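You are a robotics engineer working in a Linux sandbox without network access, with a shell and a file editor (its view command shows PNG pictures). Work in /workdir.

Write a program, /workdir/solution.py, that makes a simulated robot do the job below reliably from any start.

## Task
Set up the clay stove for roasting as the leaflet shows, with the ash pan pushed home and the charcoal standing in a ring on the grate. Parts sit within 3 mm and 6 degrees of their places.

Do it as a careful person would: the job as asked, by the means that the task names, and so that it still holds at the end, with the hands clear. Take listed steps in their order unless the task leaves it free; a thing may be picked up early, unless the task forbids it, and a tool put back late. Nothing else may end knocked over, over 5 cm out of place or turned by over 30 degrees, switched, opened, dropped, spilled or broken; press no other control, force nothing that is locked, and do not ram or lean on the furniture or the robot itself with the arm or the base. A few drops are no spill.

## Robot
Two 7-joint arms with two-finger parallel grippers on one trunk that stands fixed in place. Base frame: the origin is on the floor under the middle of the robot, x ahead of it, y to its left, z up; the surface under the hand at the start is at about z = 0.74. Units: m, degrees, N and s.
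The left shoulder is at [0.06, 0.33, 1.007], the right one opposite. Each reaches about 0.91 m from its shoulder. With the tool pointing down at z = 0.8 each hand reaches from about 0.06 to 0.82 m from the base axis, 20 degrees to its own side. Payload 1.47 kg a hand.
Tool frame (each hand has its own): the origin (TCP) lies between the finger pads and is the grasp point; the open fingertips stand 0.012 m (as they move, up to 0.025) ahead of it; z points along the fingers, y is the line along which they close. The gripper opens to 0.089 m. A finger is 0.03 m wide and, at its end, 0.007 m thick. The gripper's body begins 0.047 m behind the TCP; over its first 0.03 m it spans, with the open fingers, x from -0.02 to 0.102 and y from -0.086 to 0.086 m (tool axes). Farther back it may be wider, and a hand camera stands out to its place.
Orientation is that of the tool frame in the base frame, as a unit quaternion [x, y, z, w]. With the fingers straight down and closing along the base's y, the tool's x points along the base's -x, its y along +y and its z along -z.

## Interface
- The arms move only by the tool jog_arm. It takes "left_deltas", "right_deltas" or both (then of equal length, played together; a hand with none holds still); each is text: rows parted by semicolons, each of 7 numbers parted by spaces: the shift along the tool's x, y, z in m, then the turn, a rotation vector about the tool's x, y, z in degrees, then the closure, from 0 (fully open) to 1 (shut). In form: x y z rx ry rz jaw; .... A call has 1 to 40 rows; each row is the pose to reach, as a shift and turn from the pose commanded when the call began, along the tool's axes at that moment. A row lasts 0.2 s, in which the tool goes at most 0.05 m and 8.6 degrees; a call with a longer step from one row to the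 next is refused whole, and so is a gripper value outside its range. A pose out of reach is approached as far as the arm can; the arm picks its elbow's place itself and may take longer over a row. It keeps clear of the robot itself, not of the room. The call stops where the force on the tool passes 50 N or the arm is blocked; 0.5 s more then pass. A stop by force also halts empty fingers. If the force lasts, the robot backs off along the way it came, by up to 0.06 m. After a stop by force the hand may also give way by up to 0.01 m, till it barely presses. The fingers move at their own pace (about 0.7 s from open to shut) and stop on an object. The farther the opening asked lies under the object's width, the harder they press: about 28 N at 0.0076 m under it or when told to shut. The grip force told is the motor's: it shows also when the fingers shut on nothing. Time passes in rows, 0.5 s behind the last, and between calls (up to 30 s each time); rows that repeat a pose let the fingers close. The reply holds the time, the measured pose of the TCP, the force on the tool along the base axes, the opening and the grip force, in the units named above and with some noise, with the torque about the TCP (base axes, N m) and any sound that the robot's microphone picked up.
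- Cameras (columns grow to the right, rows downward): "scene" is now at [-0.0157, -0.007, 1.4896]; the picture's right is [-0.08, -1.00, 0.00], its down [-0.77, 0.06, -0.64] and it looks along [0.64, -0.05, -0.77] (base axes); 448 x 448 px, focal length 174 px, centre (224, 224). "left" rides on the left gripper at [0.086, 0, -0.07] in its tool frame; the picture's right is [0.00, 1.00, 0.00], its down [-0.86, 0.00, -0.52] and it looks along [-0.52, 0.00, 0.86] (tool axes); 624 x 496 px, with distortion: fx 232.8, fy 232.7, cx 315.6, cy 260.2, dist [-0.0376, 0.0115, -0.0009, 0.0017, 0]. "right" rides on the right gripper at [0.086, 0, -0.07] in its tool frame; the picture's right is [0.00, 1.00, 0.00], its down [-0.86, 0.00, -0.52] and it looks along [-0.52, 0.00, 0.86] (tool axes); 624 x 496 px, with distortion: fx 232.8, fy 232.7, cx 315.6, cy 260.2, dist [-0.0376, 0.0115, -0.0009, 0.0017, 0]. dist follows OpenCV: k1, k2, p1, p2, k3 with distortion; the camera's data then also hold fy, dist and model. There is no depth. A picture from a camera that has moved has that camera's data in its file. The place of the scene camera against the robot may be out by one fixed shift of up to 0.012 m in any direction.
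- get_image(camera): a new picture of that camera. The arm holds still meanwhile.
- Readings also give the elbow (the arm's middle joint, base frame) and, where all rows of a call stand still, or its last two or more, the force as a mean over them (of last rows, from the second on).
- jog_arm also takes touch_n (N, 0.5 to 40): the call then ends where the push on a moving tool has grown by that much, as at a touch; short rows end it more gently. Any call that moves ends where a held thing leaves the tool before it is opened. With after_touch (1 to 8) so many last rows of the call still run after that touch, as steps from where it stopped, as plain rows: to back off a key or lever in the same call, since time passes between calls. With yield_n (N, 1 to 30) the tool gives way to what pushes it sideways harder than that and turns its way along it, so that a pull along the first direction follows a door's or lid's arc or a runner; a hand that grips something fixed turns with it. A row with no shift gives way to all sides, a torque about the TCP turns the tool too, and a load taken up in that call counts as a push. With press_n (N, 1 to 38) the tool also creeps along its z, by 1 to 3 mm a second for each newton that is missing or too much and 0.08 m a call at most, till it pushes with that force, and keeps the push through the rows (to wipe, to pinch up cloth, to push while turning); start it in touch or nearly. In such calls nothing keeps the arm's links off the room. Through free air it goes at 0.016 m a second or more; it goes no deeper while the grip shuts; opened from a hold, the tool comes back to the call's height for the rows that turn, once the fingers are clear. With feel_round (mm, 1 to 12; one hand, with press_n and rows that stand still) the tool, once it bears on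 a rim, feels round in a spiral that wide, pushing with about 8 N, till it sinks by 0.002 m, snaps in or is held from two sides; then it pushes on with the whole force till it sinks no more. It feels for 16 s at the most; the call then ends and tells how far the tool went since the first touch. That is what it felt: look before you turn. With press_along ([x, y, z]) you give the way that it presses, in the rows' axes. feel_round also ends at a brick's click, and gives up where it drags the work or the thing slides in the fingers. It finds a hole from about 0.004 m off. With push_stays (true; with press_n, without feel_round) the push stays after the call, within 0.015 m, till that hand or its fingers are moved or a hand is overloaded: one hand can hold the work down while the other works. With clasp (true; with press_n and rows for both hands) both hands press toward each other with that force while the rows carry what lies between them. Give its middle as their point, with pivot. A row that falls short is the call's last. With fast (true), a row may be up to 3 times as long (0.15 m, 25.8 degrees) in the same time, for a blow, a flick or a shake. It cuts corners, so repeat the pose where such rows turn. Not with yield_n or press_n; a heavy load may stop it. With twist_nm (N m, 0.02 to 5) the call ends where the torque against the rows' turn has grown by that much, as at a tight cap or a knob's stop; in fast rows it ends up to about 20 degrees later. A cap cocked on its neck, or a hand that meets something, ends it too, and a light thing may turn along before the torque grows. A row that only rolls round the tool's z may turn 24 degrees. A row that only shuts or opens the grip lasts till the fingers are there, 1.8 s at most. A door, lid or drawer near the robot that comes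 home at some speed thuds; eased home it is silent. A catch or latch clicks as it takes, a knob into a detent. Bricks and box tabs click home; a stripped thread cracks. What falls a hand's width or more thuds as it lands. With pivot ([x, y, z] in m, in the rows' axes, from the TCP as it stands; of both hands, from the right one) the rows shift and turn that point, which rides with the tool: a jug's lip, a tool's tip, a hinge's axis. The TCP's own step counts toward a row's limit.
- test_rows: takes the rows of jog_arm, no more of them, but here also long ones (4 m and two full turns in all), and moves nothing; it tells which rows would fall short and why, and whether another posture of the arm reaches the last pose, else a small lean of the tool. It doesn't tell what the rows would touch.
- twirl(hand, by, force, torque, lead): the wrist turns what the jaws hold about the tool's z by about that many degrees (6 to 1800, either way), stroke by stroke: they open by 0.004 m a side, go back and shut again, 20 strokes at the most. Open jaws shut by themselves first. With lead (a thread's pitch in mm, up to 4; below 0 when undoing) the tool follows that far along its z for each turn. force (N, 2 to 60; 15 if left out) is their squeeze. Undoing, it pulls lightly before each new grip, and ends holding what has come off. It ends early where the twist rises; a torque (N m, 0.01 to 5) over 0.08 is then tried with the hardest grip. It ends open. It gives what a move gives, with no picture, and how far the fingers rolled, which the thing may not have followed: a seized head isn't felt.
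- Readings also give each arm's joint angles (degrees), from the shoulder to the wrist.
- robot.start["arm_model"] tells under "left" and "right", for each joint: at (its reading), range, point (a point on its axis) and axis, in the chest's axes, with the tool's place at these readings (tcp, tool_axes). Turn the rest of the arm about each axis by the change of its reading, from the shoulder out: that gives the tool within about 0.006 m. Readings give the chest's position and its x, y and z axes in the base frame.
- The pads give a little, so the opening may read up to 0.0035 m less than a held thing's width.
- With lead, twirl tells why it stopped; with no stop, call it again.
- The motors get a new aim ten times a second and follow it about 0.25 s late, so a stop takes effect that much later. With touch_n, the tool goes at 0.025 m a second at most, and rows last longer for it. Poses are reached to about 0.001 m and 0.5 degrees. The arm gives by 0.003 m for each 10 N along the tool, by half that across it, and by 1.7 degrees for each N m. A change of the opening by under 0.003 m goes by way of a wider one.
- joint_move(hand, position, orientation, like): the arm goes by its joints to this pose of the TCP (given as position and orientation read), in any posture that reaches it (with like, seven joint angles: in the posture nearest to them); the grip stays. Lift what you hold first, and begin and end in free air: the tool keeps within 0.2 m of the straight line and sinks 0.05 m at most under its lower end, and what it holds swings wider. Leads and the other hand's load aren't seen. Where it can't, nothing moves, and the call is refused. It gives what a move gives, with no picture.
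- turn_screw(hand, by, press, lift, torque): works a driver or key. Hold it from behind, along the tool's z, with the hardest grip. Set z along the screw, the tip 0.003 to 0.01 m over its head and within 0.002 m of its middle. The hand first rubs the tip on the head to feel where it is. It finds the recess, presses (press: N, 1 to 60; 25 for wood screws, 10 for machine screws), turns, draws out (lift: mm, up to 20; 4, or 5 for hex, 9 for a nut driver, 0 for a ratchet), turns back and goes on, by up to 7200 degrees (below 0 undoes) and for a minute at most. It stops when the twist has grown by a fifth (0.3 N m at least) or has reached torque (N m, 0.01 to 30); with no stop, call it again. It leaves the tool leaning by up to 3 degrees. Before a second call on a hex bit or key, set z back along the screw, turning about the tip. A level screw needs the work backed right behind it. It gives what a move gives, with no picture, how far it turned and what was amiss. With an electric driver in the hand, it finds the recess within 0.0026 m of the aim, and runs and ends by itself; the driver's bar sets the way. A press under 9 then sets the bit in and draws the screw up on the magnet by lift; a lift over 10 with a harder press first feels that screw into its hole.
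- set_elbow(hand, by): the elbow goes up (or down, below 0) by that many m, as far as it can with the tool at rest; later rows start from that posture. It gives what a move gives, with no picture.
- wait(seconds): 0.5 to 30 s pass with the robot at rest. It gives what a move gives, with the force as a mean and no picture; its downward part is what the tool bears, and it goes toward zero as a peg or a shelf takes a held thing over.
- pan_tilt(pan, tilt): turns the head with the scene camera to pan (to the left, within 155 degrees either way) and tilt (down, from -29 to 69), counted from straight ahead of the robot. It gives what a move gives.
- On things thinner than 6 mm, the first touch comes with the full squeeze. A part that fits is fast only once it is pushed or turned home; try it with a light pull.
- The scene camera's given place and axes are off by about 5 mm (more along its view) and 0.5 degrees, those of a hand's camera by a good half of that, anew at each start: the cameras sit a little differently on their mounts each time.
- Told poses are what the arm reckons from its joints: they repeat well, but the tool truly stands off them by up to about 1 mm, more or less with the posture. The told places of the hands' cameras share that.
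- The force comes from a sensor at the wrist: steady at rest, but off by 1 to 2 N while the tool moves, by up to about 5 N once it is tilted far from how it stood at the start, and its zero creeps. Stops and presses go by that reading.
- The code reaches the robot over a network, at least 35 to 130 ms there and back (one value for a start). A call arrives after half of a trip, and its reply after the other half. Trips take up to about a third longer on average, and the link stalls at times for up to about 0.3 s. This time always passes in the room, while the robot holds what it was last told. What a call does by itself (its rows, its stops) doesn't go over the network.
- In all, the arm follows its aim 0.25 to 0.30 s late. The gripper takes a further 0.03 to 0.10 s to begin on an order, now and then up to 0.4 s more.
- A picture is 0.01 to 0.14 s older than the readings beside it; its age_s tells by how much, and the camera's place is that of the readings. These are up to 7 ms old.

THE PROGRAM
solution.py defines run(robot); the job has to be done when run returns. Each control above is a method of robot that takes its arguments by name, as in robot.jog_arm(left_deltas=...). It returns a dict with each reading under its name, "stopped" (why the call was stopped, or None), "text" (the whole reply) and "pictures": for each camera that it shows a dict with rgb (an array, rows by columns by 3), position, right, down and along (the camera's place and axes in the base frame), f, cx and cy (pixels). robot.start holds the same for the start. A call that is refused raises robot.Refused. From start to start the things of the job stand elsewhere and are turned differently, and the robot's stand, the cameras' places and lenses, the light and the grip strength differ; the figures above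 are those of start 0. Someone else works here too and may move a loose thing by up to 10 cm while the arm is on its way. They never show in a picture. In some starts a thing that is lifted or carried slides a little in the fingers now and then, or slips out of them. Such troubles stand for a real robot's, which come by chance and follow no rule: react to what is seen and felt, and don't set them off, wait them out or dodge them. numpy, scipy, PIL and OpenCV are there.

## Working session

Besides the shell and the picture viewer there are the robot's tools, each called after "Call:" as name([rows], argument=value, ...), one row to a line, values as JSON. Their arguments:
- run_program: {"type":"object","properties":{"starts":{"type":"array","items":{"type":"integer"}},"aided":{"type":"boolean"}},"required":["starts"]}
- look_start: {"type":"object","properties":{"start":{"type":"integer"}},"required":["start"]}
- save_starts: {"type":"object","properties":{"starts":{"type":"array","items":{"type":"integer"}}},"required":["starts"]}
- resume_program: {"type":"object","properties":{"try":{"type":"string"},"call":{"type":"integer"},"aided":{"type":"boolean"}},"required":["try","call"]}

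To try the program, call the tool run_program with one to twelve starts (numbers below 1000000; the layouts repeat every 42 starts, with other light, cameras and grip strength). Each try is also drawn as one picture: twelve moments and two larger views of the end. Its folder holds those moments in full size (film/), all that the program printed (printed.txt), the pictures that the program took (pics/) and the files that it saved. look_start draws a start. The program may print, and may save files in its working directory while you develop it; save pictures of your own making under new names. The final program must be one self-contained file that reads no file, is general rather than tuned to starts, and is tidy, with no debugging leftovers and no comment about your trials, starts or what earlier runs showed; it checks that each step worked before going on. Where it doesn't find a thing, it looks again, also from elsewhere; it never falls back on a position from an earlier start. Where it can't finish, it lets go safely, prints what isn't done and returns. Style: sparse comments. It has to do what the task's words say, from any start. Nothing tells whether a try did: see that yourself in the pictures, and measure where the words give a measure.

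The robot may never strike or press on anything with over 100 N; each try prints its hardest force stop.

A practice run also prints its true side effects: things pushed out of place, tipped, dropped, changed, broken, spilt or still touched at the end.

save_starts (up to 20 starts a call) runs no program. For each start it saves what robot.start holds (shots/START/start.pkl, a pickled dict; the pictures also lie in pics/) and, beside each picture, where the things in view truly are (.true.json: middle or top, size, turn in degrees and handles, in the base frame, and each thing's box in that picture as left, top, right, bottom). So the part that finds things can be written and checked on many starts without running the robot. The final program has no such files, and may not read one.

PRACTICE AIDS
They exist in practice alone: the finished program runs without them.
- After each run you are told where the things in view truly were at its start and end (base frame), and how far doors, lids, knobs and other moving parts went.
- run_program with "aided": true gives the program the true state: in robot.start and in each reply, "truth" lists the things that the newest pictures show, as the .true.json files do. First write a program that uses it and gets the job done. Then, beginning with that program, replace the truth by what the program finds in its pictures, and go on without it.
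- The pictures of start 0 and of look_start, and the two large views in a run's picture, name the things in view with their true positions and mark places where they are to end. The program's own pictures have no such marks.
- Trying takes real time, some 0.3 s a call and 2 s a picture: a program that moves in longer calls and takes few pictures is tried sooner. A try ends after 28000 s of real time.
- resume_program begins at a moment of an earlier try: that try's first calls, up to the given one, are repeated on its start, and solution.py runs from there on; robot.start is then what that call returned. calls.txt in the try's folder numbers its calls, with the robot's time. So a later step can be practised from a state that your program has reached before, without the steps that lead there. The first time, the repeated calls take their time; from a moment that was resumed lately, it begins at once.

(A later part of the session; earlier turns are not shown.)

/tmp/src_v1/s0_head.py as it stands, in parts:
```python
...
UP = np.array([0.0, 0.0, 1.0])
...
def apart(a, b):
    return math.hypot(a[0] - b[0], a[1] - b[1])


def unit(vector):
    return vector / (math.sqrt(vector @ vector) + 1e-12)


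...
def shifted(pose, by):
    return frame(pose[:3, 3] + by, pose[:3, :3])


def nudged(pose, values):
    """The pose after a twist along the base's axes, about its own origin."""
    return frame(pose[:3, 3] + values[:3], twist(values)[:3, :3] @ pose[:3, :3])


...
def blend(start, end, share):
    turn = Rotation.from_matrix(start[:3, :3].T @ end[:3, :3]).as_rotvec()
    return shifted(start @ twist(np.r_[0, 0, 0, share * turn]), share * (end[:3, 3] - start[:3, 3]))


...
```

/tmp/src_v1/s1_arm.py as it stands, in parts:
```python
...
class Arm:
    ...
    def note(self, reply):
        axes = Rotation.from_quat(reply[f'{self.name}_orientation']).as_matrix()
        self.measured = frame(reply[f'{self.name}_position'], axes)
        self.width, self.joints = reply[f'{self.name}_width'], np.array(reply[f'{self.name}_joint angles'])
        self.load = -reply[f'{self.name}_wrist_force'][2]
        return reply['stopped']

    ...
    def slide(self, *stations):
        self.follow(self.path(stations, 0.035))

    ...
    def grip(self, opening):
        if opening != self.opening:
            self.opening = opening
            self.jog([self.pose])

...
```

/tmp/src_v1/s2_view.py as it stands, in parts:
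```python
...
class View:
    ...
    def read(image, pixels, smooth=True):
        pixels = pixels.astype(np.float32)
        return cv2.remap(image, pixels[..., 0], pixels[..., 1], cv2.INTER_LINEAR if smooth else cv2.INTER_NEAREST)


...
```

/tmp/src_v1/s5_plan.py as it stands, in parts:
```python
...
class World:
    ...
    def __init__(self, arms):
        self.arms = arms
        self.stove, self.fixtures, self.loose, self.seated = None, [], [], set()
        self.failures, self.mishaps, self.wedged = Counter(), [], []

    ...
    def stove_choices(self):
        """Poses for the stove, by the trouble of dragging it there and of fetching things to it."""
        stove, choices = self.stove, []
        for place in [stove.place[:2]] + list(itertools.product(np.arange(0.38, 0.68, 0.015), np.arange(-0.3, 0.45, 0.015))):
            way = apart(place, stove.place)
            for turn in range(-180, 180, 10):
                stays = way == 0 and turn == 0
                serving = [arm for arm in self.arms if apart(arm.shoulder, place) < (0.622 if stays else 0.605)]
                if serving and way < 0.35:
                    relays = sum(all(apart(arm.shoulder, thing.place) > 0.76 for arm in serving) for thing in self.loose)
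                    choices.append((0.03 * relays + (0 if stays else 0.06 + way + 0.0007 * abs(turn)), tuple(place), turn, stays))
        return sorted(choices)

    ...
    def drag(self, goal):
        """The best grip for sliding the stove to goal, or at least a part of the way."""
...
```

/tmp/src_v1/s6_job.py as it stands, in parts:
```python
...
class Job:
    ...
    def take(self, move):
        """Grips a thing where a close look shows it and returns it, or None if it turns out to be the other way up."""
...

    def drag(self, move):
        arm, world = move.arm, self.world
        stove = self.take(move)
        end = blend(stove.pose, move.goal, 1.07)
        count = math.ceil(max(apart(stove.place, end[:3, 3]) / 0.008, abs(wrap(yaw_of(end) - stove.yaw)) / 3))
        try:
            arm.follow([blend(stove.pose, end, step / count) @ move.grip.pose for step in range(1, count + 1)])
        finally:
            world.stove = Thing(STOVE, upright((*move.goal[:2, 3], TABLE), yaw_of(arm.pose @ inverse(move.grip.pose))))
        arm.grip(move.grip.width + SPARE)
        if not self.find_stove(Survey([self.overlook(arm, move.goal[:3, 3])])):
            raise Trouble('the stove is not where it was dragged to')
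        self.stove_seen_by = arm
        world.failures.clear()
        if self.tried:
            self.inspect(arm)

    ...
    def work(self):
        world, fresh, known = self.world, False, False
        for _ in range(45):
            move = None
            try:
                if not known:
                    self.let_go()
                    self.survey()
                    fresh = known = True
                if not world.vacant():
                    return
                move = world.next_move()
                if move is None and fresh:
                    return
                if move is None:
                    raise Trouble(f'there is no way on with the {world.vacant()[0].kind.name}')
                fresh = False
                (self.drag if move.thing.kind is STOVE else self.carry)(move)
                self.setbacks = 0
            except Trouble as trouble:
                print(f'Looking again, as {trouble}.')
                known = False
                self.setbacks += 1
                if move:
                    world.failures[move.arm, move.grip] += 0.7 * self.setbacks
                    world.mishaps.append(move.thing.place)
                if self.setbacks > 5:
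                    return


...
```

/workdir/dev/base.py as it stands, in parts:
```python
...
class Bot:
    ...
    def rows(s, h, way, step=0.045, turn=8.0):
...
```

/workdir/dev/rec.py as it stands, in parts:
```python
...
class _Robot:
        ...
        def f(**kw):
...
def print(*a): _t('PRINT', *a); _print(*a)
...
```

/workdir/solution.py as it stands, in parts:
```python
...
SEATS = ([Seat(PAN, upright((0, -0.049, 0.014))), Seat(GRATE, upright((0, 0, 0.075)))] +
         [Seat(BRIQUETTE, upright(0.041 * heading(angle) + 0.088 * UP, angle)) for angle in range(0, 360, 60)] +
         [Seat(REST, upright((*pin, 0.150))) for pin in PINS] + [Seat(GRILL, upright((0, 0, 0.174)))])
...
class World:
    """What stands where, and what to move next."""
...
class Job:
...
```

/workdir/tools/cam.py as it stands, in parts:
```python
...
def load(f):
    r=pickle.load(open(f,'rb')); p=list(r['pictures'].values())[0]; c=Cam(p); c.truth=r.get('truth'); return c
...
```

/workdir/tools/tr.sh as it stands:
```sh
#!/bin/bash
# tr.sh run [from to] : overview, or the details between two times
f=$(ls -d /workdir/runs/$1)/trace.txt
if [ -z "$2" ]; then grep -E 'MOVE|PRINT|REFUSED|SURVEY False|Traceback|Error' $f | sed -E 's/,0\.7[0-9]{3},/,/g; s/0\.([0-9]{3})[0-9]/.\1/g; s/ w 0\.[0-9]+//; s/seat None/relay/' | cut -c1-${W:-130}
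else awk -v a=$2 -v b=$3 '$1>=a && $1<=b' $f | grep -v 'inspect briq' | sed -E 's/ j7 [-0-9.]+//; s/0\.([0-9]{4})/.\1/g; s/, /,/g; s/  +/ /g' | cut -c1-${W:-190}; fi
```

Call:
run_program(starts=[1026], aided=true)

```text
start 1026: the program ran to its end; ended at 947 s after 493 calls; force stops 0; side effects: none; picture: runs/036_start1026/film.png
truly, at the start (base frame, m): clay stove middle [0.574, -0.081, 0.821], turned 84.0 degrees; ash pan middle [0.619, 0.184, 0.758], turned -98.0 degrees; clay grate middle [0.733, 0.325, 0.762], turned -177.0 degrees; charcoal briquette middle [0.678, 0.457, 0.767], turned -78.0 degrees; charcoal briquette middle [0.408, 0.004, 0.767], turned -142.0 degrees; charcoal briquette middle [0.811, 0.002, 0.767], turned 64.0 degrees; charcoal briquette middle [0.494, 0.068, 0.767], turned 94.0 degrees; charcoal briquette middle [0.361, 0.135, 0.767], turned 111.0 degrees; charcoal briquette middle [0.721, -0.026, 0.767], turned 160.0 degrees; pot rest middle [0.334, -0.272, 0.752], turned -14.0 degrees; pot rest middle [0.372, -0.09, 0.752], turned -60.0 degrees; pot rest middle [0.454, -0.231, 0.752], turned 9.0 degrees; round grill middle [0.62, -0.391, 0.759], turned 115.0 degrees; charcoal tray middle [0.638, 0.266, 0.747], turned -88.0 degrees; grill tray middle [0.615, -0.409, 0.747], turned -90.0 degrees
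truly, at the end (base frame, m): clay stove middle [0.53, -0.057, 0.821], turned 28.0 degrees; ash pan middle [0.553, -0.101, 0.767], turned 27.0 degrees; clay grate middle [0.531, -0.057, 0.832], turned -92.0 degrees; charcoal briquette middle [0.528, -0.098, 0.854], turned -32.0 degrees; charcoal briquette middle [0.566, -0.038, 0.854], turned -153.0 degrees; charcoal briquette middle [0.494, -0.076, 0.854], turned -33.0 degrees; charcoal briquette middle [0.495, -0.036, 0.854], turned -152.0 degrees; charcoal briquette middle [0.532, -0.016, 0.854], turned -93.0 degrees; charcoal briquette middle [0.564, -0.079, 0.854], turned 28.0 degrees; pot rest middle [0.483, -0.131, 0.902], turned 56.0 degrees; pot rest middle [0.49, 0.021, 0.902], turned -171.0 degrees; pot rest middle [0.618, -0.061, 0.902], turned 159.0 degrees; round grill middle [0.531, -0.057, 0.928], turned -152.0 degrees
The stove is set up.
```

```bash
cd /workdir; grep -E "MOVE|PRINT" runs/036_start1026/trace.txt | cut -c1-150 | head -14; grep -c "MOVE stove" runs/036_start1026/trace.txt
```

```text
  28.1 MOVE briquette  left (0.4079,0.0031,0.7400,36.5) -> (0.3800,0.2406,0.7400,0.0) seat None pitch 15 w 0.031 cost 1.0 5.9s
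  84.4 MOVE briquette  left (0.4945,0.0672,0.7400,33.7) -> (0.5550,0.2906,0.7450,0.0) seat None pitch 15 w 0.031 cost 0.9 2.9s
 119.5 MOVE pot rest  right (0.3721,-0.0906,0.7400,-2.2) -> (0.3800,-0.3344,0.7400,0.0) seat None pitch 0 w 0.024 cost 1.4 4.6s
 163.6 MOVE stove  left (0.5736,-0.0816,0.7400,84.4) -> (0.5150,-0.0600,0.7400,24.4) seat None pitch 0 w 0.024 cost 0.0 2.5s
 188.5 MOVE stove  left (0.5348,-0.0677,0.7400,36.2) -> (0.5150,-0.0600,0.7400,26.2) seat None pitch 0 w 0.024 cost 0.0 2.3s
 207.3 MOVE stove  left (0.5321,-0.0651,0.7400,35.1) -> (0.5150,-0.0600,0.7400,25.1) seat None pitch 0 w 0.024 cost 0.0 2.4s
 226.2 MOVE stove  left (0.5317,-0.0650,0.7400,35.1) -> (0.5150,-0.0600,0.7400,25.1) seat None pitch 0 w 0.024 cost 0.0 2.3s
 245.3 MOVE stove  left (0.5319,-0.0648,0.7400,35.0) -> (0.5150,-0.0600,0.7400,25.0) seat None pitch 0 w 0.024 cost 0.0 2.4s
 264.3 MOVE stove  left (0.5320,-0.0651,0.7400,34.8) -> (0.5150,-0.0600,0.7400,24.8) seat None pitch 0 w 0.024 cost 0.0 2.2s
 282.8 MOVE stove  left (0.5317,-0.0648,0.7400,34.5) -> (0.5150,-0.0600,0.7400,24.5) seat None pitch 0 w 0.024 cost 0.0 2.3s
 300.8 MOVE stove  left (0.5318,-0.0647,0.7400,34.4) -> (0.5150,-0.0600,0.7400,24.4) seat None pitch 0 w 0.024 cost 0.0 2.3s
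 319.4 MOVE stove  left (0.5315,-0.0642,0.7400,33.9) -> (0.5150,-0.0600,0.7400,23.9) seat None pitch 0 w 0.024 cost 0.0 2.3s
 338.1 MOVE stove  left (0.5318,-0.0641,0.7400,33.8) -> (0.5150,-0.0600,0.7400,23.8) seat None pitch 0 w 0.024 cost 0.0 2.3s
 357.0 MOVE stove  left (0.5319,-0.0641,0.7400,33.7) -> (0.5150,-0.0600,0.7400,23.7) seat None pitch 0 w 0.024 cost 0.0 2.4s
17
```

```bash
cd /workdir; bash tools/tr.sh 036_start1026 163 227 | grep -v "view" | cut -c1-150; for r in runs/02[5-8]*/trace.txt; do awk -v r=$r '/MOVE stove/{g=$0; getline; s=1} s&&/MOVE|fit see_stove|PRINT/{ if (/MOVE/) s=0 } /MOVE stove/{}' $r >/dev/null; done; cat > tools/drags.py <<'EOF'
import sys,glob,pickle,re,numpy as np
for r in sorted(sum((glob.glob(f'/workdir/runs/{p}*/trace.txt') for p in sys.argv[1:]),[])):
    T=open(r).read().split('\n'); L=pickle.load(open(r.replace('trace.txt','log.pkl'),'rb')); mv=[l for l in T if 'MOVE' in l]; out=[]
    for i,l in enumerate(mv[:len(L['moves'])-1]):
        if 'MOVE stove' in l and len(out)<3:
            a,g=[np.array(eval(x)) for x in re.findall(r'\([-0-9.,]+\)',l)]; P=L['moves'][i+1]['world'][0][1]
            w=lambda x:(x+180)%360-180
            out.append('%.0fmm %.0fd miss %.0fmm %.0fd'%(np.hypot(*(g-a)[:2])*1e3,w(g[3]-a[3]),np.hypot(*(g[:2]-P[:2,3]))*1e3,w(g[3]-np.degrees(np.arctan2(P[1,0],P[0,0])))))
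    if out: print(r.split('/')[-2],' | '.join(out))
EOF
python tools/drags.py 022 027 028 036
```

```text
 163.6 #60 slide r [.3795,-.3343,1.0252] w .0313 F [0.0,0.6,-0.2] M [-0.11,0.04,0.01] 
 163.6 MOVE stove left (.5736,-.0816,.7400,84.4) -> (.5150,-.0600,.7400,24.4) seat None pitch 0 w 0.024 cost 0.0 2.5s
 167.6 #61 travel r [0.28,-.4944,1.0806] w .0313 F [0.2,0.3,-0.3] M [-0.06,0.06,0.01] 
 169.8 #62 grip l [.2798,.4938,1.0807] w .0403 F [0.2,0.0,0.1] M [0.0,0.02,0.0] 
 172.0 #63 travel l [.5374,-.0032,1.0248] w .0403 F [0.1,-1.0,0.3] M [0.13,0.0,0.0] 
 173.4 #64 slide l [.5376,-.0016,.9451] w .0403 F [-0.1,-0.4,0.2] M [0.05,-0.01,0.01] 
 173.4 fit see_stove stove (.5738,-.0812,.7400,84.6) 0.96 d [0.4,-0.1,0.0] 0.2
 176.2 #66 probe l [.5377,-0.001,.8947] w .0403 F [0.3,-0.2,-0.4] M [0.03,0.04,0.01] 
 177.2 #67 grip l [0.538,-.0025,.8955] w .0245 F [2.2,-3.0,0.0] M [-0.26,-0.15,0.13] 
 182.2 #68 drag l [.5708,.0099,.8964] w .0302 F [5.2,-1.7,1.5] M [-0.42,0.4,0.91] 
 183.7 #69 grip l [.5706,0.01,.8962] w 0.04 F [0.1,0.1,0.0] M [-0.01,0.02,0.0] 
 185.5 #70 slide l [.5671,.0089,1.0241] w 0.04 F [0.1,-0.3,-0.2] M [0.04,0.0,0.01] 
 186.8 #71 grip l [.5673,.0088,1.025] w .0889 F [0.1,-0.2,-0.1] M [0.02,0.01,0.0] 
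 188.5 #72 travel l [.4807,-.0254,1.025] w .0889 F [0.2,-0.2,-0.2] M [0.02,0.01,0.0] 
 188.5 MOVE stove left (.5348,-.0677,.7400,36.2) -> (.5150,-.0600,.7400,26.2) seat None pitch 0 w 0.024 cost 0.0 2.3s
 192.5 #74 grip l [.4807,-.0256,1.0253] w .0396 F [0.0,-0.2,0.0] M [0.02,-0.01,0.01] 
 194.2 #75 travel l [.5704,.0132,1.0246] w .0396 F [0.3,-0.1,0.1] M [0.02,0.05,0.01] 
 195.6 #76 slide l [.5704,.0127,.9451] w .0396 F [0.1,-0.4,0.1] M [0.06,0.02,0.0] 
 195.6 fit see_stove stove (.5340,-.0669,.7400,36.2) 0.84 d [-0.1,1.1,0.0] 0.0
 198.5 #78 probe l [.5693,.0138,0.895] w .0396 F [0.2,-0.1,-0.1] M [0.0,0.03,0.01] 
 199.7 #79 grip l [.5685,.0118,.8955] w .0245 F [-0.4,-2.7,0.2] M [-0.26,0.13,0.14] 
 201.1 #80 drag l [.5675,.0127,.8958] w .0274 F [8.3,-4.9,0.1] M [-0.53,0.27,0.99] 
 202.6 #81 grip l [.5674,0.013,.8957] w 0.04 F [0.2,-0.1,-0.1] M [0.01,0.03,0.01] 
 204.4 #82 slide l [.5632,.0128,1.0242] w .0396 F [0.3,-0.1,-0.3] M [0.01,0.05,0.0] 
 205.6 #83 grip l [.5632,0.013,1.0251] w .0889 F [0.2,0.1,-0.1] M [-0.02,0.03,0.0] 
 207.3 #84 travel l [.4806,-.0257,1.0252] w .0889 F [0.0,0.1,-0.4] M [-0.03,-0.02,0.0] 
 207.3 MOVE stove left (.5321,-.0651,.7400,35.1) -> (.5150,-.0600,.7400,25.1) seat None pitch 0 w 0.024 cost 0.0 2.4s
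 211.4 #86 grip l [.4809,-.0258,1.0254] w .0396 F [0.3,0.0,-0.2] M [-0.02,0.02,-0.01] 
 213.1 #87 travel l [.5691,.0154,1.0251] w .0396 F [0.2,-0.1,0.2] M [0.02,0.02,0.01] 
 214.6 #88 slide l [.5691,.0147,.9446] w .0396 F [0.0,0.1,-0.1] M [-0.01,-0.01,0.02] 
 214.6 fit see_stove stove (.5314,-.0646,.7400,35.3) 0.97 d [-0.3,0.8,0.0] 0.2
 217.4 #90 probe l [.5683,.0154,.8951] w .0396 F [0.1,-0.1,-0.1] M [0.02,0.01,0.01] 
 218.6 #91 grip l [.5675,.0136,.8956] w .0245 F [-0.5,-2.7,0.3] M [-0.23,0.13,0.14] 
 220.0 #92 drag l [.5687,.0121,.8956] w .0277 F [4.6,-2.3,0.1] M [-0.5,-0.1,1.09] 
 221.4 #93 grip l [0.569,.0121,.8956] w 0.04 F [0.1,0.1,0.2] M [-0.01,0.01,0.01] 
 223.3 #94 slide l [.5647,.0119,1.0246] w 0.04 F [0.2,-0.5,-0.3] M [0.08,0.03,0.01] 
 224.5 #95 grip l [.5649,.0117,1.0251] w .0886 F [0.0,-0.3,0.0] M [0.04,-0.01,0.01] 
 226.2 #96 travel l [.4805,-.0258,1.0251] w .0886 F [0.1,-0.3,-0.4] M [0.02,-0.02,0.02] 
 226.2 MOVE stove left (.5317,-.0650,.7400,35.1) -> (.5150,-.0600,.7400,25.1) seat None pitch 0 w 0.024 cost 0.0 2.3s
022_start13 37mm 10d miss 11mm -4d
022_start17 0mm -50d miss 18mm -9d | 0mm -10d miss 5mm -3d | 10mm 0d miss 6mm -2d
022_start24 0mm 20d miss 6mm 3d
022_start30 66mm 70d miss 7mm -2d
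022_start31 127mm 10d miss 5mm 1d
022_start38 148mm -80d miss 5mm 3d
022_start39 152mm -20d miss 15mm -10d
022_start59 0mm -50d miss 18mm -9d | 0mm -10d miss 6mm -4d | 10mm 0d miss 7mm -2d
027_start103 122mm 0d miss 5mm 1d
027_start105 82mm -70d miss 20mm -14d | 0mm -10d miss 5mm -2d
027_start111 66mm 70d miss 5mm -3d
027_start125 204mm 110d miss 18mm 13d
027_start2 146mm 0d miss 10mm -8d
027_start30 101mm 70d miss 27mm 19d | 27mm 20d miss 6mm -0d
027_start37 145mm 80d miss 20mm 11d
027_start98 23mm 30d miss 3mm -0d
028_start125 204mm 110d miss 20mm 14d
028_start20 170mm -50d miss 17mm -13d | 17mm -20d miss 15mm -8d | 15mm -10d miss 14mm -9d
028_start27 66mm 80d miss 20mm 12d
028_start60 63mm -60d miss 15mm -8d | 15mm 0d miss 10mm -4d | 10mm -10d miss 10mm -5d
028_start7 73mm 10d miss 10mm -6d
036_start1026 62mm -60d miss 21mm -12d | 21mm -10d miss 18mm -9d | 18mm -10d miss 17mm -10d
```

```bash
cd /workdir; cat > tools/drags2.py <<'EOF'
import sys,glob,pickle,re,numpy as np
w=lambda x:(x+180)%360-180; rows=[]
for r in sorted(sum((glob.glob(f'/workdir/runs/{p}*/trace.txt') for p in sys.argv[1:]),[])):
    T=open(r).read().split('\n'); L=pickle.load(open(r.replace('trace.txt','log.pkl'),'rb')); idx=[i for i,l in enumerate(T) if 'MOVE' in l]; n=0
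    for k,i in enumerate(idx[:len(L['moves'])-1]):
        if 'MOVE stove' in T[i] and n<3:
            n+=1; a,g=[np.array(eval(x)) for x in re.findall(r'\([-0-9.,]+\)',T[i])]; P=L['moves'][k+1]['world'][0][1]
            D=[l for l in T[i:idx[k+1]] if ' drag ' in l and '#' in l]; G=[l for l in T[i:idx[k+1]] if ' grip ' in l]
            if not D: continue
            M=eval(re.search(r'M (\[.*?\])',D[-1]).group(1)); F=eval(re.search(r'F (\[.*?\])',D[-1]).group(1)); M0=eval(re.search(r'M (\[.*?\])',G[0]).group(1)); wd=float(re.search(r' w ([0-9.]+)',D[-1]).group(1))
            hand=a[3]+1.07*w(g[3]-a[3]); rows.append((M[2],w(hand-np.degrees(np.arctan2(P[1,0],P[0,0]))),wd*1e3,np.hypot(*F[:2]),w(g[3]-a[3]),np.hypot(*(g-a)[:2])*1e3,float(re.search(r'j7 ([-0-9.]+)',D[-1]).group(1))))
print('Mz lag w F turn way j7')
print(' | '.join('%.2f %.0f %.0f %.0f %.0f %.0f %.0f'%r for r in sorted(rows)))
EOF
python tools/drags2.py 021 022 025 026 027 028 031 036
```

```text
Mz lag w F turn way j7
-0.99 17 29 5 90 93 24 | -0.95 20 31 5 90 66 -4 | -0.92 17 30 3 80 66 5 | -0.91 17 30 9 80 145 31 | -0.91 18 30 9 110 191 -14 | -0.85 5 25 1 20 0 -25 | -0.82 4 25 1 20 0 -26 | -0.70 5 25 2 20 0 -25 | -0.68 24 35 6 70 101 -42 | -0.61 21 32 5 110 204 -12 | -0.56 21 32 5 110 204 -12 | -0.42 1 24 2 30 24 35 | -0.39 10 27 9 80 75 -54 | -0.36 1 25 10 0 122 -64 | -0.36 2 25 8 10 127 -65 | -0.36 3 25 3 70 66 111 | -0.31 2 24 5 30 23 35 | -0.30 1 25 4 70 66 109 | -0.23 1 24 8 20 27 43 | -0.22 1 25 5 40 40 65 | -0.22 2 25 4 70 66 109 | -0.20 2 25 8 0 122 -64 | -0.18 0 25 9 -10 22 -27 | 0.04 1 24 8 10 99 57 | 0.15 -1 25 9 10 74 112 | 0.34 -10 27 10 -20 17 -43 | 0.44 -3 26 2 -10 0 -20 | 0.58 -4 25 3 -10 0 9 | 0.59 -5 25 6 0 99 48 | 0.62 -2 24 8 -80 148 -30 | 0.63 -8 27 5 0 146 50 | 0.65 -11 28 8 -20 152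 14 | 0.66 -4 25 7 0 15 5 | 0.66 -2 25 8 0 10 -16 | 0.67 -5 24 7 10 73 75 | 0.69 -10 26 1 -80 29 -51 | 0.70 -4 25 9 10 37 44 | 0.72 -3 24 2 -10 0 19 | 0.75 -6 25 6 10 146 62 | 0.76 -2 25 8 0 10 -17 | 0.78 -5 25 5 -10 10 -0 | 0.78 -4 26 9 10 46 28 | 0.78 -3 24 9 0 35 99 | 0.80 -5 24 8 10 73 74 | 0.84 -17 30 6 -50 170 20 | 0.86 -11 28 10 0 72 107 | 0.90 -12 28 1 -50 0 -18 | 0.91 -16 30 5 -60 62 -3 | 0.91 -13 28 2 -50 0 -18 | 0.92 -19 31 9 -70 82 -44 | 0.99 -10 27 10 -10 21 0 | 1.02 -28 36 7 -70 98 -6 | 1.03 -12 28 2 -50 0 -18 | 1.04 -9 27 5 -10 15 -17 | 1.07 -18 30 4 -70 81 10 | 1.08 -12 28 9 -60 63 -3 | 1.09 -11 28 5 -10 18 -1 | 1.13 -19 31 8 -20 29 -4 | 1.13 -19 31 8 -20 33 -3
```

```bash
cd /workdir; python - <<'EOF'
def sub(p,a,b):
    s=open(p).read(); assert s.count(a)==1,(p,a,s.count(a)); open(p,'w').write(s.replace(a,b))
sub('src/s1_arm.py',"        self.load = -reply[f'{self.name}_wrist_force'][2]\n","        self.load, self.torque = -reply[f'{self.name}_wrist_force'][2], reply[f'{self.name}_moment'][2]\n")
sub('src/s6_job.py','''    def drag(self, move):
        arm, world = move.arm, self.world
        stove = self.take(move)
        end = blend(stove.pose, move.goal, 1.07)
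''','''    def drag(self, move):
        """Slides the stove by its wall, which lags behind the hand's turn as far as it pries the fingers apart."""
        arm, world = move.arm, self.world
        stove = self.take(move)
        wall, end = arm.width, shifted(move.goal, 0.004 * unit(move.goal[:3, 3] - move.thing.place))
''')
sub('src/s6_job.py','''for step in range(1, count + 1)])
        finally:
''','''for step in range(1, count + 1)])
            for _ in range(3):
                lag = math.copysign(np.clip(3000 * (arm.width - wall), 0, 25), -arm.torque)
                arm.slide(nudged(end @ move.grip.pose, np.r_[0, 0, 0, math.radians(lag) * UP]))
        finally:
            world.drags += 1
''')
sub('src/s6_job.py',"for _ in range(45):","for _ in range(60):")
sub('src/s5_plan.py',"self.failures, self.mishaps, self.wedged = Counter(), [], []","self.failures, self.mishaps, self.wedged, self.drags = Counter(), [], [], 0")
sub('src/s5_plan.py',"                if serving and way < 0.35:\n","                if serving and (stays or min(0.04, 0.007 * self.drags) < way + 0.001 * abs(turn) and way < 0.35):\n")
sub('src/s5_plan.py','''"""Poses for the stove, by the trouble of dragging it there and of fetching things to it."""''','''"""Poses for the stove, by the trouble of dragging it there and of fetching things to it; repeated drags get bolder."""''')
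EOF
bash tools/build.sh; for s in 1023 1029; do python - $s <<'EOF'
import sys,glob
fs=sorted(f.split('/')[-1][:5] for f in glob.glob(f'/workdir/runs/035_start{sys.argv[1]}/pics/*.png') if 'scene' not in f)
n=[int(f[:3]) for f in fs]; print(sys.argv[1],len(fs),[(i,fs[i]) for i in range(1,len(fs)-3) if n[i+3]-n[i]<=8 and n[i]-n[i-1]>4])
EOF
done
```

```text
1914 solution.py
1023 95 [(66, '431_l'), (79, '481_l')]
1029 113 [(12, '054_l'), (21, '089_l'), (42, '165_l')]
```

```bash
cd /workdir; python - <<'EOF'
import glob,cv2,numpy as np
tiles=[]
for s,idx in (('1023',[64,65,74,75,76,77,78,87]),('1029',[10,11,12,15])):
    fs=sorted(f for f in glob.glob(f'/workdir/runs/035_start{s}/pics/*.png') if 'scene' not in f)
    for i in idx:
        t=cv2.resize(cv2.imread(fs[i])[60:440,110:520],(320,296),interpolation=cv2.INTER_AREA); cv2.putText(t,s+' '+fs[i].split('/')[-1][:5],(2,14),0,.5,(0,255,255),1); tiles.append(t)
cv2.imwrite('v/sheet.png',np.vstack([np.hstack(tiles[i:i+4]) for i in range(0,12,4)]))
EOF
awk '$1>=372 && $1<=400' runs/035_start1023/calls.txt | tr '\n' ';'
```

```text
372 694.5 s jog_arm;373 694.6 s get_image;374 696.6 s jog_arm;375 698.0 s jog_arm;376 701.9 s joint_move;377 710.6 s jog_arm;378 713.6 s jog_arm;379 714.6 s jog_arm;380 717.1 s jog_arm;381 718.3 s jog_arm;382 721.2 s joint_move;383 721.2 s get_image;384 723.3 s joint_move;385 723.4 s get_image;386 724.7 s joint_move;387 724.8 s get_image;388 726.8 s joint_move;389 726.8 s get_image;390 729.6 s joint_move;391 729.6 s get_image;392 731.8 s joint_move;393 731.8 s get_image;394 734.0 s joint_move;395 734.0 s get_image;396 736.0 s joint_move;397 736.1 s get_image;398 743.5 s joint_move;399 743.5 s get_image;400 749.0 s jog_arm;
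```

View /workdir/v/sheet.png

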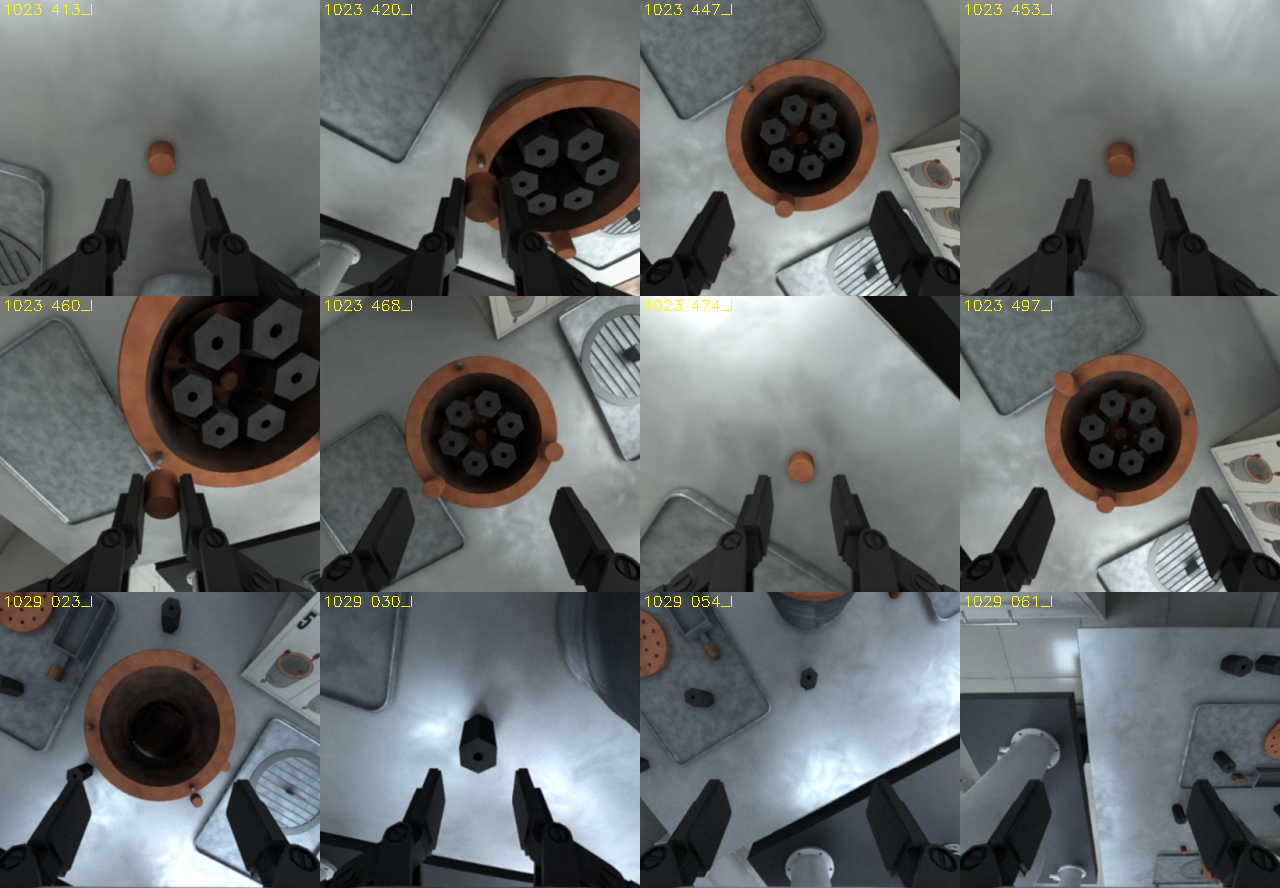

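```bash
cd /workdir; cat > dev/stop_pan.py <<'EOF'


_next5 = World.next_move
def _next6(self):
    move = _next5(self)
    if self.seated: self.seated |= set(SEATS); raise SystemExit
    return move
World.next_move = _next6
_work = Job.work
def _work2(self):
    try: _work(self)
    except SystemExit: pass
Job.work = _work2
EOF
cat src/s*.py dev/rec.py dev/stop_pan.py > solution.py; python -c "import solution"; rm -rf __pycache__
```

```text
(no output)
```

Call:
run_program(starts=[60,62,72,63,83,59], aided=true)

```text
start 60: the program ran to its end; ended at 225 s after 93 calls; force stops 0; side effects: none; picture: runs/037_start60/film.png
truly, at the start (base frame, m): clay stove middle [0.574, -0.081, 0.821], turned 84.0 degrees; ash pan middle [0.619, 0.184, 0.758], turned -98.0 degrees; clay grate middle [0.733, 0.325, 0.762], turned -177.0 degrees; charcoal briquette middle [0.678, 0.457, 0.767], turned -78.0 degrees; charcoal briquette middle [0.408, 0.004, 0.767], turned -142.0 degrees; charcoal briquette middle [0.811, 0.002, 0.767], turned 64.0 degrees; charcoal briquette middle [0.494, 0.068, 0.767], turned 94.0 degrees; charcoal briquette middle [0.361, 0.135, 0.767], turned 111.0 degrees; charcoal briquette middle [0.721, -0.026, 0.767], turned 160.0 degrees; pot rest middle [0.334, -0.272, 0.752], turned -14.0 degrees; pot rest middle [0.372, -0.09, 0.752], turned -60.0 degrees; pot rest middle [0.454, -0.231, 0.752], turned 9.0 degrees; round grill middle [0.62, -0.391, 0.759], turned 115.0 degrees; charcoal tray middle [0.638, 0.266, 0.747], turned -88.0 degrees; grill tray middle [0.615, -0.409, 0.747], turned -90.0 degrees
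truly, at the end (base frame, m): clay stove middle [0.538, -0.128, 0.821], turned 150.0 degrees; ash pan middle [0.563, -0.085, 0.767], turned 150.0 degrees; clay grate middle [0.733, 0.325, 0.762], turned -177.0 degrees; charcoal briquette middle [0.678, 0.457, 0.767], turned -78.0 degrees; charcoal briquette middle [0.408, 0.004, 0.767], turned -142.0 degrees; charcoal briquette middle [0.811, 0.002, 0.767], turned 64.0 degrees; charcoal briquette middle [0.494, 0.068, 0.767], turned 94.0 degrees; charcoal briquette middle [0.361, 0.135, 0.767], turned 111.0 degrees; charcoal briquette middle [0.721, -0.026, 0.767], turned 160.0 degrees; pot rest middle [0.334, -0.272, 0.752], turned -14.0 degrees; pot rest middle [0.372, -0.09, 0.752], turned -60.0 degrees; pot rest middle [0.38, -0.358, 0.752], turned 12.0 degrees; round grill middle [0.62, -0.391, 0.759], turned 115.0 degrees
The stove is set up.

start 62: the program ran to its end; ended at 170 s after 76 calls; force stops 0; side effects: none; picture: runs/037_start62/film.png
truly, at the start (base frame, m): clay stove middle [0.699, 0.098, 0.821], turned 77.0 degrees; ash pan middle [0.691, 0.292, 0.758], turned -90.0 degrees; clay grate middle [0.69, 0.422, 0.762], turned 175.0 degrees; charcoal briquette middle [0.504, 0.192, 0.767], turned 138.0 degrees; charcoal briquette middle [0.413, 0.037, 0.767], turned -78.0 degrees; charcoal briquette middle [0.435, 0.199, 0.767], turned 18.0 degrees; charcoal briquette middle [0.401, 0.285, 0.767], turned -137.0 degrees; charcoal briquette middle [0.309, 0.344, 0.767], turned -108.0 degrees; charcoal briquette middle [0.624, 0.54, 0.767], turned 42.0 degrees; pot rest middle [0.348, -0.22, 0.752], turned 39.0 degrees; pot rest middle [0.704, -0.114, 0.752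], turned -79.0 degrees; pot rest middle [0.539, -0.469, 0.752], turned 52.0 degrees; round grill middle [0.667, -0.275, 0.759], turned -90.0 degrees; grill tray middle [0.622, -0.275, 0.747], turned -90.0 degrees
truly, at the end (base frame, m): clay stove middle [0.6, 0.078, 0.821], turned 7.0 degrees; ash pan middle [0.605, 0.028, 0.767], turned 7.0 degrees; clay grate middle [0.69, 0.422, 0.762], turned 175.0 degrees; charcoal briquette middle [0.504, 0.192, 0.767], turned 138.0 degrees; charcoal briquette middle [0.413, 0.037, 0.767], turned -78.0 degrees; charcoal briquette middle [0.435, 0.199, 0.767], turned 18.0 degrees; charcoal briquette middle [0.401, 0.285, 0.767], turned -137.0 degrees; charcoal briquette middle [0.309, 0.344, 0.767], turned -108.0 degrees; charcoal briquette middle [0.624, 0.54, 0.767], turned 42.0 degrees; pot rest middle [0.348, -0.22, 0.752], turned 39.0 degrees; pot rest middle [0.704, -0.114, 0.752], turned -79.0 degrees; pot rest middle [0.539, -0.469, 0.752], turned 52.0 degrees; round grill middle [0.667, -0.275, 0.759], turned -90.0 degrees
The stove is set up.

start 72: the program ran to its end; ended at 213 s after 90 calls; force stops 0; side effects: none; picture: runs/037_start72/film.png
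truly, at the start (base frame, m): clay stove middle [0.627, 0.0, 0.821], turned -90.0 degrees; ash pan middle [0.625, 0.252, 0.758], turned 91.0 degrees; clay grate middle [0.695, 0.373, 0.762], turned 180.0 degrees; charcoal briquette middle [0.494, 0.543, 0.767], turned 86.0 degrees; charcoal briquette middle [0.516, 0.155, 0.767], turned -26.0 degrees; charcoal briquette middle [0.551, 0.403, 0.772], turned -158.0 degrees; charcoal briquette middle [0.494, 0.327, 0.772], turned -62.0 degrees; charcoal briquette middle [0.664, 0.15, 0.767], turned -82.0 degrees; pot rest middle [0.705, -0.154, 0.752], turned 71.0 degrees; pot rest middle [0.537, -0.145, 0.752], turned 116.0 degrees; pot rest middle [0.406, -0.187, 0.752], turned 118.0 degrees; round grill middle [0.639, -0.371, 0.759], turned -99.0 degrees; charcoal tray middle [0.622, 0.325, 0.747], turned -90.0 degrees
truly, at the end (base frame, m): clay stove middle [0.544, 0.002, 0.821], turned -21.0 degrees; ash pan middle [0.527, -0.044, 0.767], turned -21.0 degrees; clay grate middle [0.695, 0.373, 0.762], turned 180.0 degrees; charcoal briquette middle [0.494, 0.543, 0.767], turned 86.0 degrees; charcoal briquette middle [0.831, -0.033, 0.767], turned -140.0 degrees; charcoal briquette middle [0.516, 0.155, 0.767], turned -26.0 degrees; charcoal briquette middle [0.551, 0.403, 0.772], turned -158.0 degrees; charcoal briquette middle [0.494, 0.327, 0.772], turned -62.0 degrees; charcoal briquette middle [0.664, 0.15, 0.767], turned -82.0 degrees; pot rest middle [0.705, -0.154, 0.752], turned 71.0 degrees; pot rest middle [0.356, -0.12, 0.752], turned 114.0 degrees; pot rest middle [0.406, -0.187, 0.752], turned 118.0 degrees; round grill middle [0.639, -0.371, 0.759], turned -99.0 degrees
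The stove is set up.

start 63: the program ran to its end; ended at 279 s after 126 calls; force stops 0; side effects: none; picture: runs/037_start63/film.png
truly, at the start (base frame, m): clay stove middle [0.624, 0.009, 0.821], turned -91.0 degrees; ash pan middle [0.691, 0.242, 0.758], turned -90.0 degrees; clay grate middle [0.71, 0.37, 0.762], turned -90.0 degrees; charcoal briquette middle [0.579, 0.538, 0.767], turned 86.0 degrees; charcoal briquette middle [0.813, 0.096, 0.767], turned 14.0 degrees; charcoal briquette middle [0.693, 0.49, 0.767], turned -122.0 degrees; charcoal briquette middle [0.547, 0.31, 0.772], turned -179.0 degrees; charcoal briquette middle [0.506, 0.536, 0.767], turned -178.0 degrees; charcoal briquette middle [0.467, 0.103, 0.767], turned -129.0 degrees; pot rest middle [0.624, -0.144, 0.752], turned -17.0 degrees; pot rest middle [0.531, -0.135, 0.752], turned -118.0 degrees; pot rest middle [0.464, -0.492, 0.752], turned 23.0 degrees; round grill middle [0.645, -0.308, 0.759], turned -90.0 degrees
truly, at the end (base frame, m): clay stove middle [0.545, 0.024, 0.821], turned -155.0 degrees; ash pan middle [0.523, 0.068, 0.767], turned -155.0 degrees; clay grate middle [0.71, 0.37, 0.762], turned -90.0 degrees; charcoal briquette middle [0.579, 0.538, 0.767], turned 86.0 degrees; charcoal briquette middle [0.813, 0.096, 0.767], turned 14.0 degrees; charcoal briquette middle [0.693, 0.49, 0.767], turned -122.0 degrees; charcoal briquette middle [0.547, 0.31, 0.772], turned -179.0 degrees; charcoal briquette middle [0.506, 0.536, 0.767], turned -178.0 degrees; charcoal briquette middle [0.356, 0.159, 0.767], turned -180.0 degrees; pot rest middle [0.624, -0.144, 0.752], turned -17.0 degrees; pot rest middle [0.464, -0.492, 0.752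], turned 23.0 degrees; round grill middle [0.645, -0.308, 0.759], turned -90.0 degrees
The stove is set up.

start 83: the program ran to its end; ended at 253 s after 100 calls; force stops 0; side effects: none; picture: runs/037_start83/film.png
truly, at the start (base frame, m): clay stove middle [0.614, 0.05, 0.821], turned -93.0 degrees; ash pan middle [0.823, 0.107, 0.753], turned 162.0 degrees; clay grate middle [0.728, 0.379, 0.762], turned -15.0 degrees; charcoal briquette middle [0.634, 0.607, 0.767], turned -156.0 degrees; charcoal briquette middle [0.446, 0.221, 0.767], turned -116.0 degrees; charcoal briquette middle [0.457, -0.038, 0.767], turned -178.0 degrees; charcoal briquette middle [0.6, 0.255, 0.772], turned 148.0 degrees; charcoal briquette middle [0.46, 0.082, 0.767], turned -39.0 degrees; charcoal briquette middle [0.465, 0.373, 0.767], turned 64.0 degrees; pot rest middle [0.691, -0.111, 0.752], turned 95.0 degrees; pot rest middle [0.509, -0.27, 0.757], turned 53.0 degrees; pot rest middle [0.534, -0.124, 0.752], turned -127.0 degrees; round grill middle [0.704, -0.295, 0.759], turned -91.0 degrees
truly, at the end (base frame, m): clay stove middle [0.41, 0.131, 0.821], turned -170.0 degrees; ash pan middle [0.401, 0.179, 0.767], turned -170.0 degrees; clay grate middle [0.728, 0.379, 0.762], turned -15.0 degrees; charcoal briquette middle [0.634, 0.607, 0.767], turned -156.0 degrees; charcoal briquette middle [0.505, 0.554, 0.767], turned -120.0 degrees; charcoal briquette middle [0.457, -0.038, 0.767], turned -178.0 degrees; charcoal briquette middle [0.6, 0.255, 0.772], turned 148.0 degrees; charcoal briquette middle [0.405, -0.12, 0.767], turned -60.0 degrees; charcoal briquette middle [0.465, 0.373, 0.767], turned 64.0 degrees; pot rest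 middle [0.691, -0.111, 0.752], turned 95.0 degrees; pot rest middle [0.509, -0.27, 0.757], turned 53.0 degrees; pot rest middle [0.534, -0.124, 0.752], turned -127.0 degrees; round grill middle [0.704, -0.295, 0.759], turned -91.0 degrees
The stove is set up.

start 59: the program ran to its end; ended at 168 s after 81 calls; force stops 0; side effects: none; picture: runs/037_start59/film.png
truly, at the start (base frame, m): clay stove middle [0.473, -0.085, 0.821], turned 84.0 degrees; ash pan middle [0.741, 0.192, 0.758], turned -90.0 degrees; clay grate middle [0.74, 0.326, 0.762], turned -27.0 degrees; charcoal briquette middle [0.629, 0.109, 0.767], turned 130.0 degrees; charcoal briquette middle [0.482, 0.361, 0.767], turned -91.0 degrees; charcoal briquette middle [0.83, 0.06, 0.767], turned -54.0 degrees; charcoal briquette middle [0.684, 0.501, 0.767], turned -73.0 degrees; charcoal briquette middle [0.369, 0.143, 0.767], turned 75.0 degrees; charcoal briquette middle [0.465, 0.087, 0.767], turned 168.0 degrees; pot rest middle [0.431, -0.401, 0.752], turned 150.0 degrees; pot rest middle [0.596, -0.566, 0.752], turned 33.0 degrees; pot rest middle [0.442, -0.27, 0.752], turned 163.0 degrees; round grill middle [0.702, -0.372, 0.759], turned 110.0 degrees; charcoal tray middle [0.672, 0.275, 0.747], turned -90.0 degrees
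truly, at the end (base frame, m): clay stove middle [0.481, -0.093, 0.821], turned 32.0 degrees; ash pan middle [0.507, -0.136, 0.767], turned 32.0 degrees; clay grate middle [0.74, 0.326, 0.762], turned -27.0 degrees; charcoal briquette middle [0.629, 0.109, 0.767], turned 130.0 degrees; charcoal briquette middle [0.482, 0.361, 0.767], turned -91.0 degrees; charcoal briquette middle [0.83, 0.06, 0.767], turned -54.0 degrees; charcoal briquette middle [0.684, 0.501, 0.767], turned -73.0 degrees; charcoal briquette middle [0.369, 0.143, 0.767], turned 75.0 degrees; charcoal briquette middle [0.465, 0.087, 0.767], turned 168.0 degrees; pot rest middle [0.431, -0.401, 0.752], turned 150.0 degrees; pot rest middle [0.596, -0.566, 0.752], turned 33.0 degrees; pot rest middle [0.442, -0.27, 0.752], turned 163.0 degrees; round grill middle [0.702, -0.372, 0.759], turned 110.0 degrees
The stove is set up.
```

```bash
cd /workdir; python tools/drags.py 037; grep -h " drag " runs/037_start60/trace.txt runs/037_start72/trace.txt | cut -c1-150
```

```text
037_start59 0mm -50d miss 6mm -5d | 0mm -10d miss 5mm -3d
037_start60 48mm 70d miss 11mm 5d
037_start62 96mm -70d miss 6mm 0d
037_start63 81mm -70d miss 7mm -6d
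037_start72 83mm 70d miss 3mm 1d
037_start83 222mm -80d miss 3mm -3d
 110.3    #39 drag r [0.4639, -0.0843, 0.8961] w 0.026 F [-0.6, 1.7, 2.1] M [-0.25, -0.69, -0.41] j7 -31.0 
 105.1    #40 drag l [0.4628, 0.0316, 0.8966] w 0.0249 F [6.0, 2.1, 0.8] M [-0.03, -0.56, -0.15] j7 106.6 
```

```bash
cd /workdir; python - <<'EOF'
def sub(p,a,b):
    s=open(p).read(); assert s.count(a)==1,(p,a,s.count(a)); open(p,'w').write(s.replace(a,b))
sub('src/s5_plan.py',"                if serving and (stays or min(0.04, 0.007 * self.drags) < way + 0.001 * abs(turn) and way < 0.35):\n","                if serving and way < 0.35 and (stays or way + 0.001 * abs(turn) > least):\n")
sub('src/s5_plan.py',"        stove, choices = self.stove, []\n","        stove, choices, least = self.stove, [], min(0.04, 0.007 * self.drags)\n")
EOF
bash tools/build.sh final; md5sum solution.py; cp solution.py /tmp/final_v2.py; OMP_NUM_THREADS=1 python tools/mock.py 18 20
```

```text
1838 solution.py
bf9e59548c312a0caa1ee815abc72d21  solution.py
18 5cm 67d 6s ~rr Sr ~pl Pl28 Gl Bl Br Bl Bl ~br15 Bl ~br30 Br Rr Rr Rr15 Lr
20 9cm -67d 2s Sl ~pl Pr28 Gl Bl15 Bl Bl Bl Bl ~bl15 Bl Rr15 Rr15 Rr15 Lr15
```

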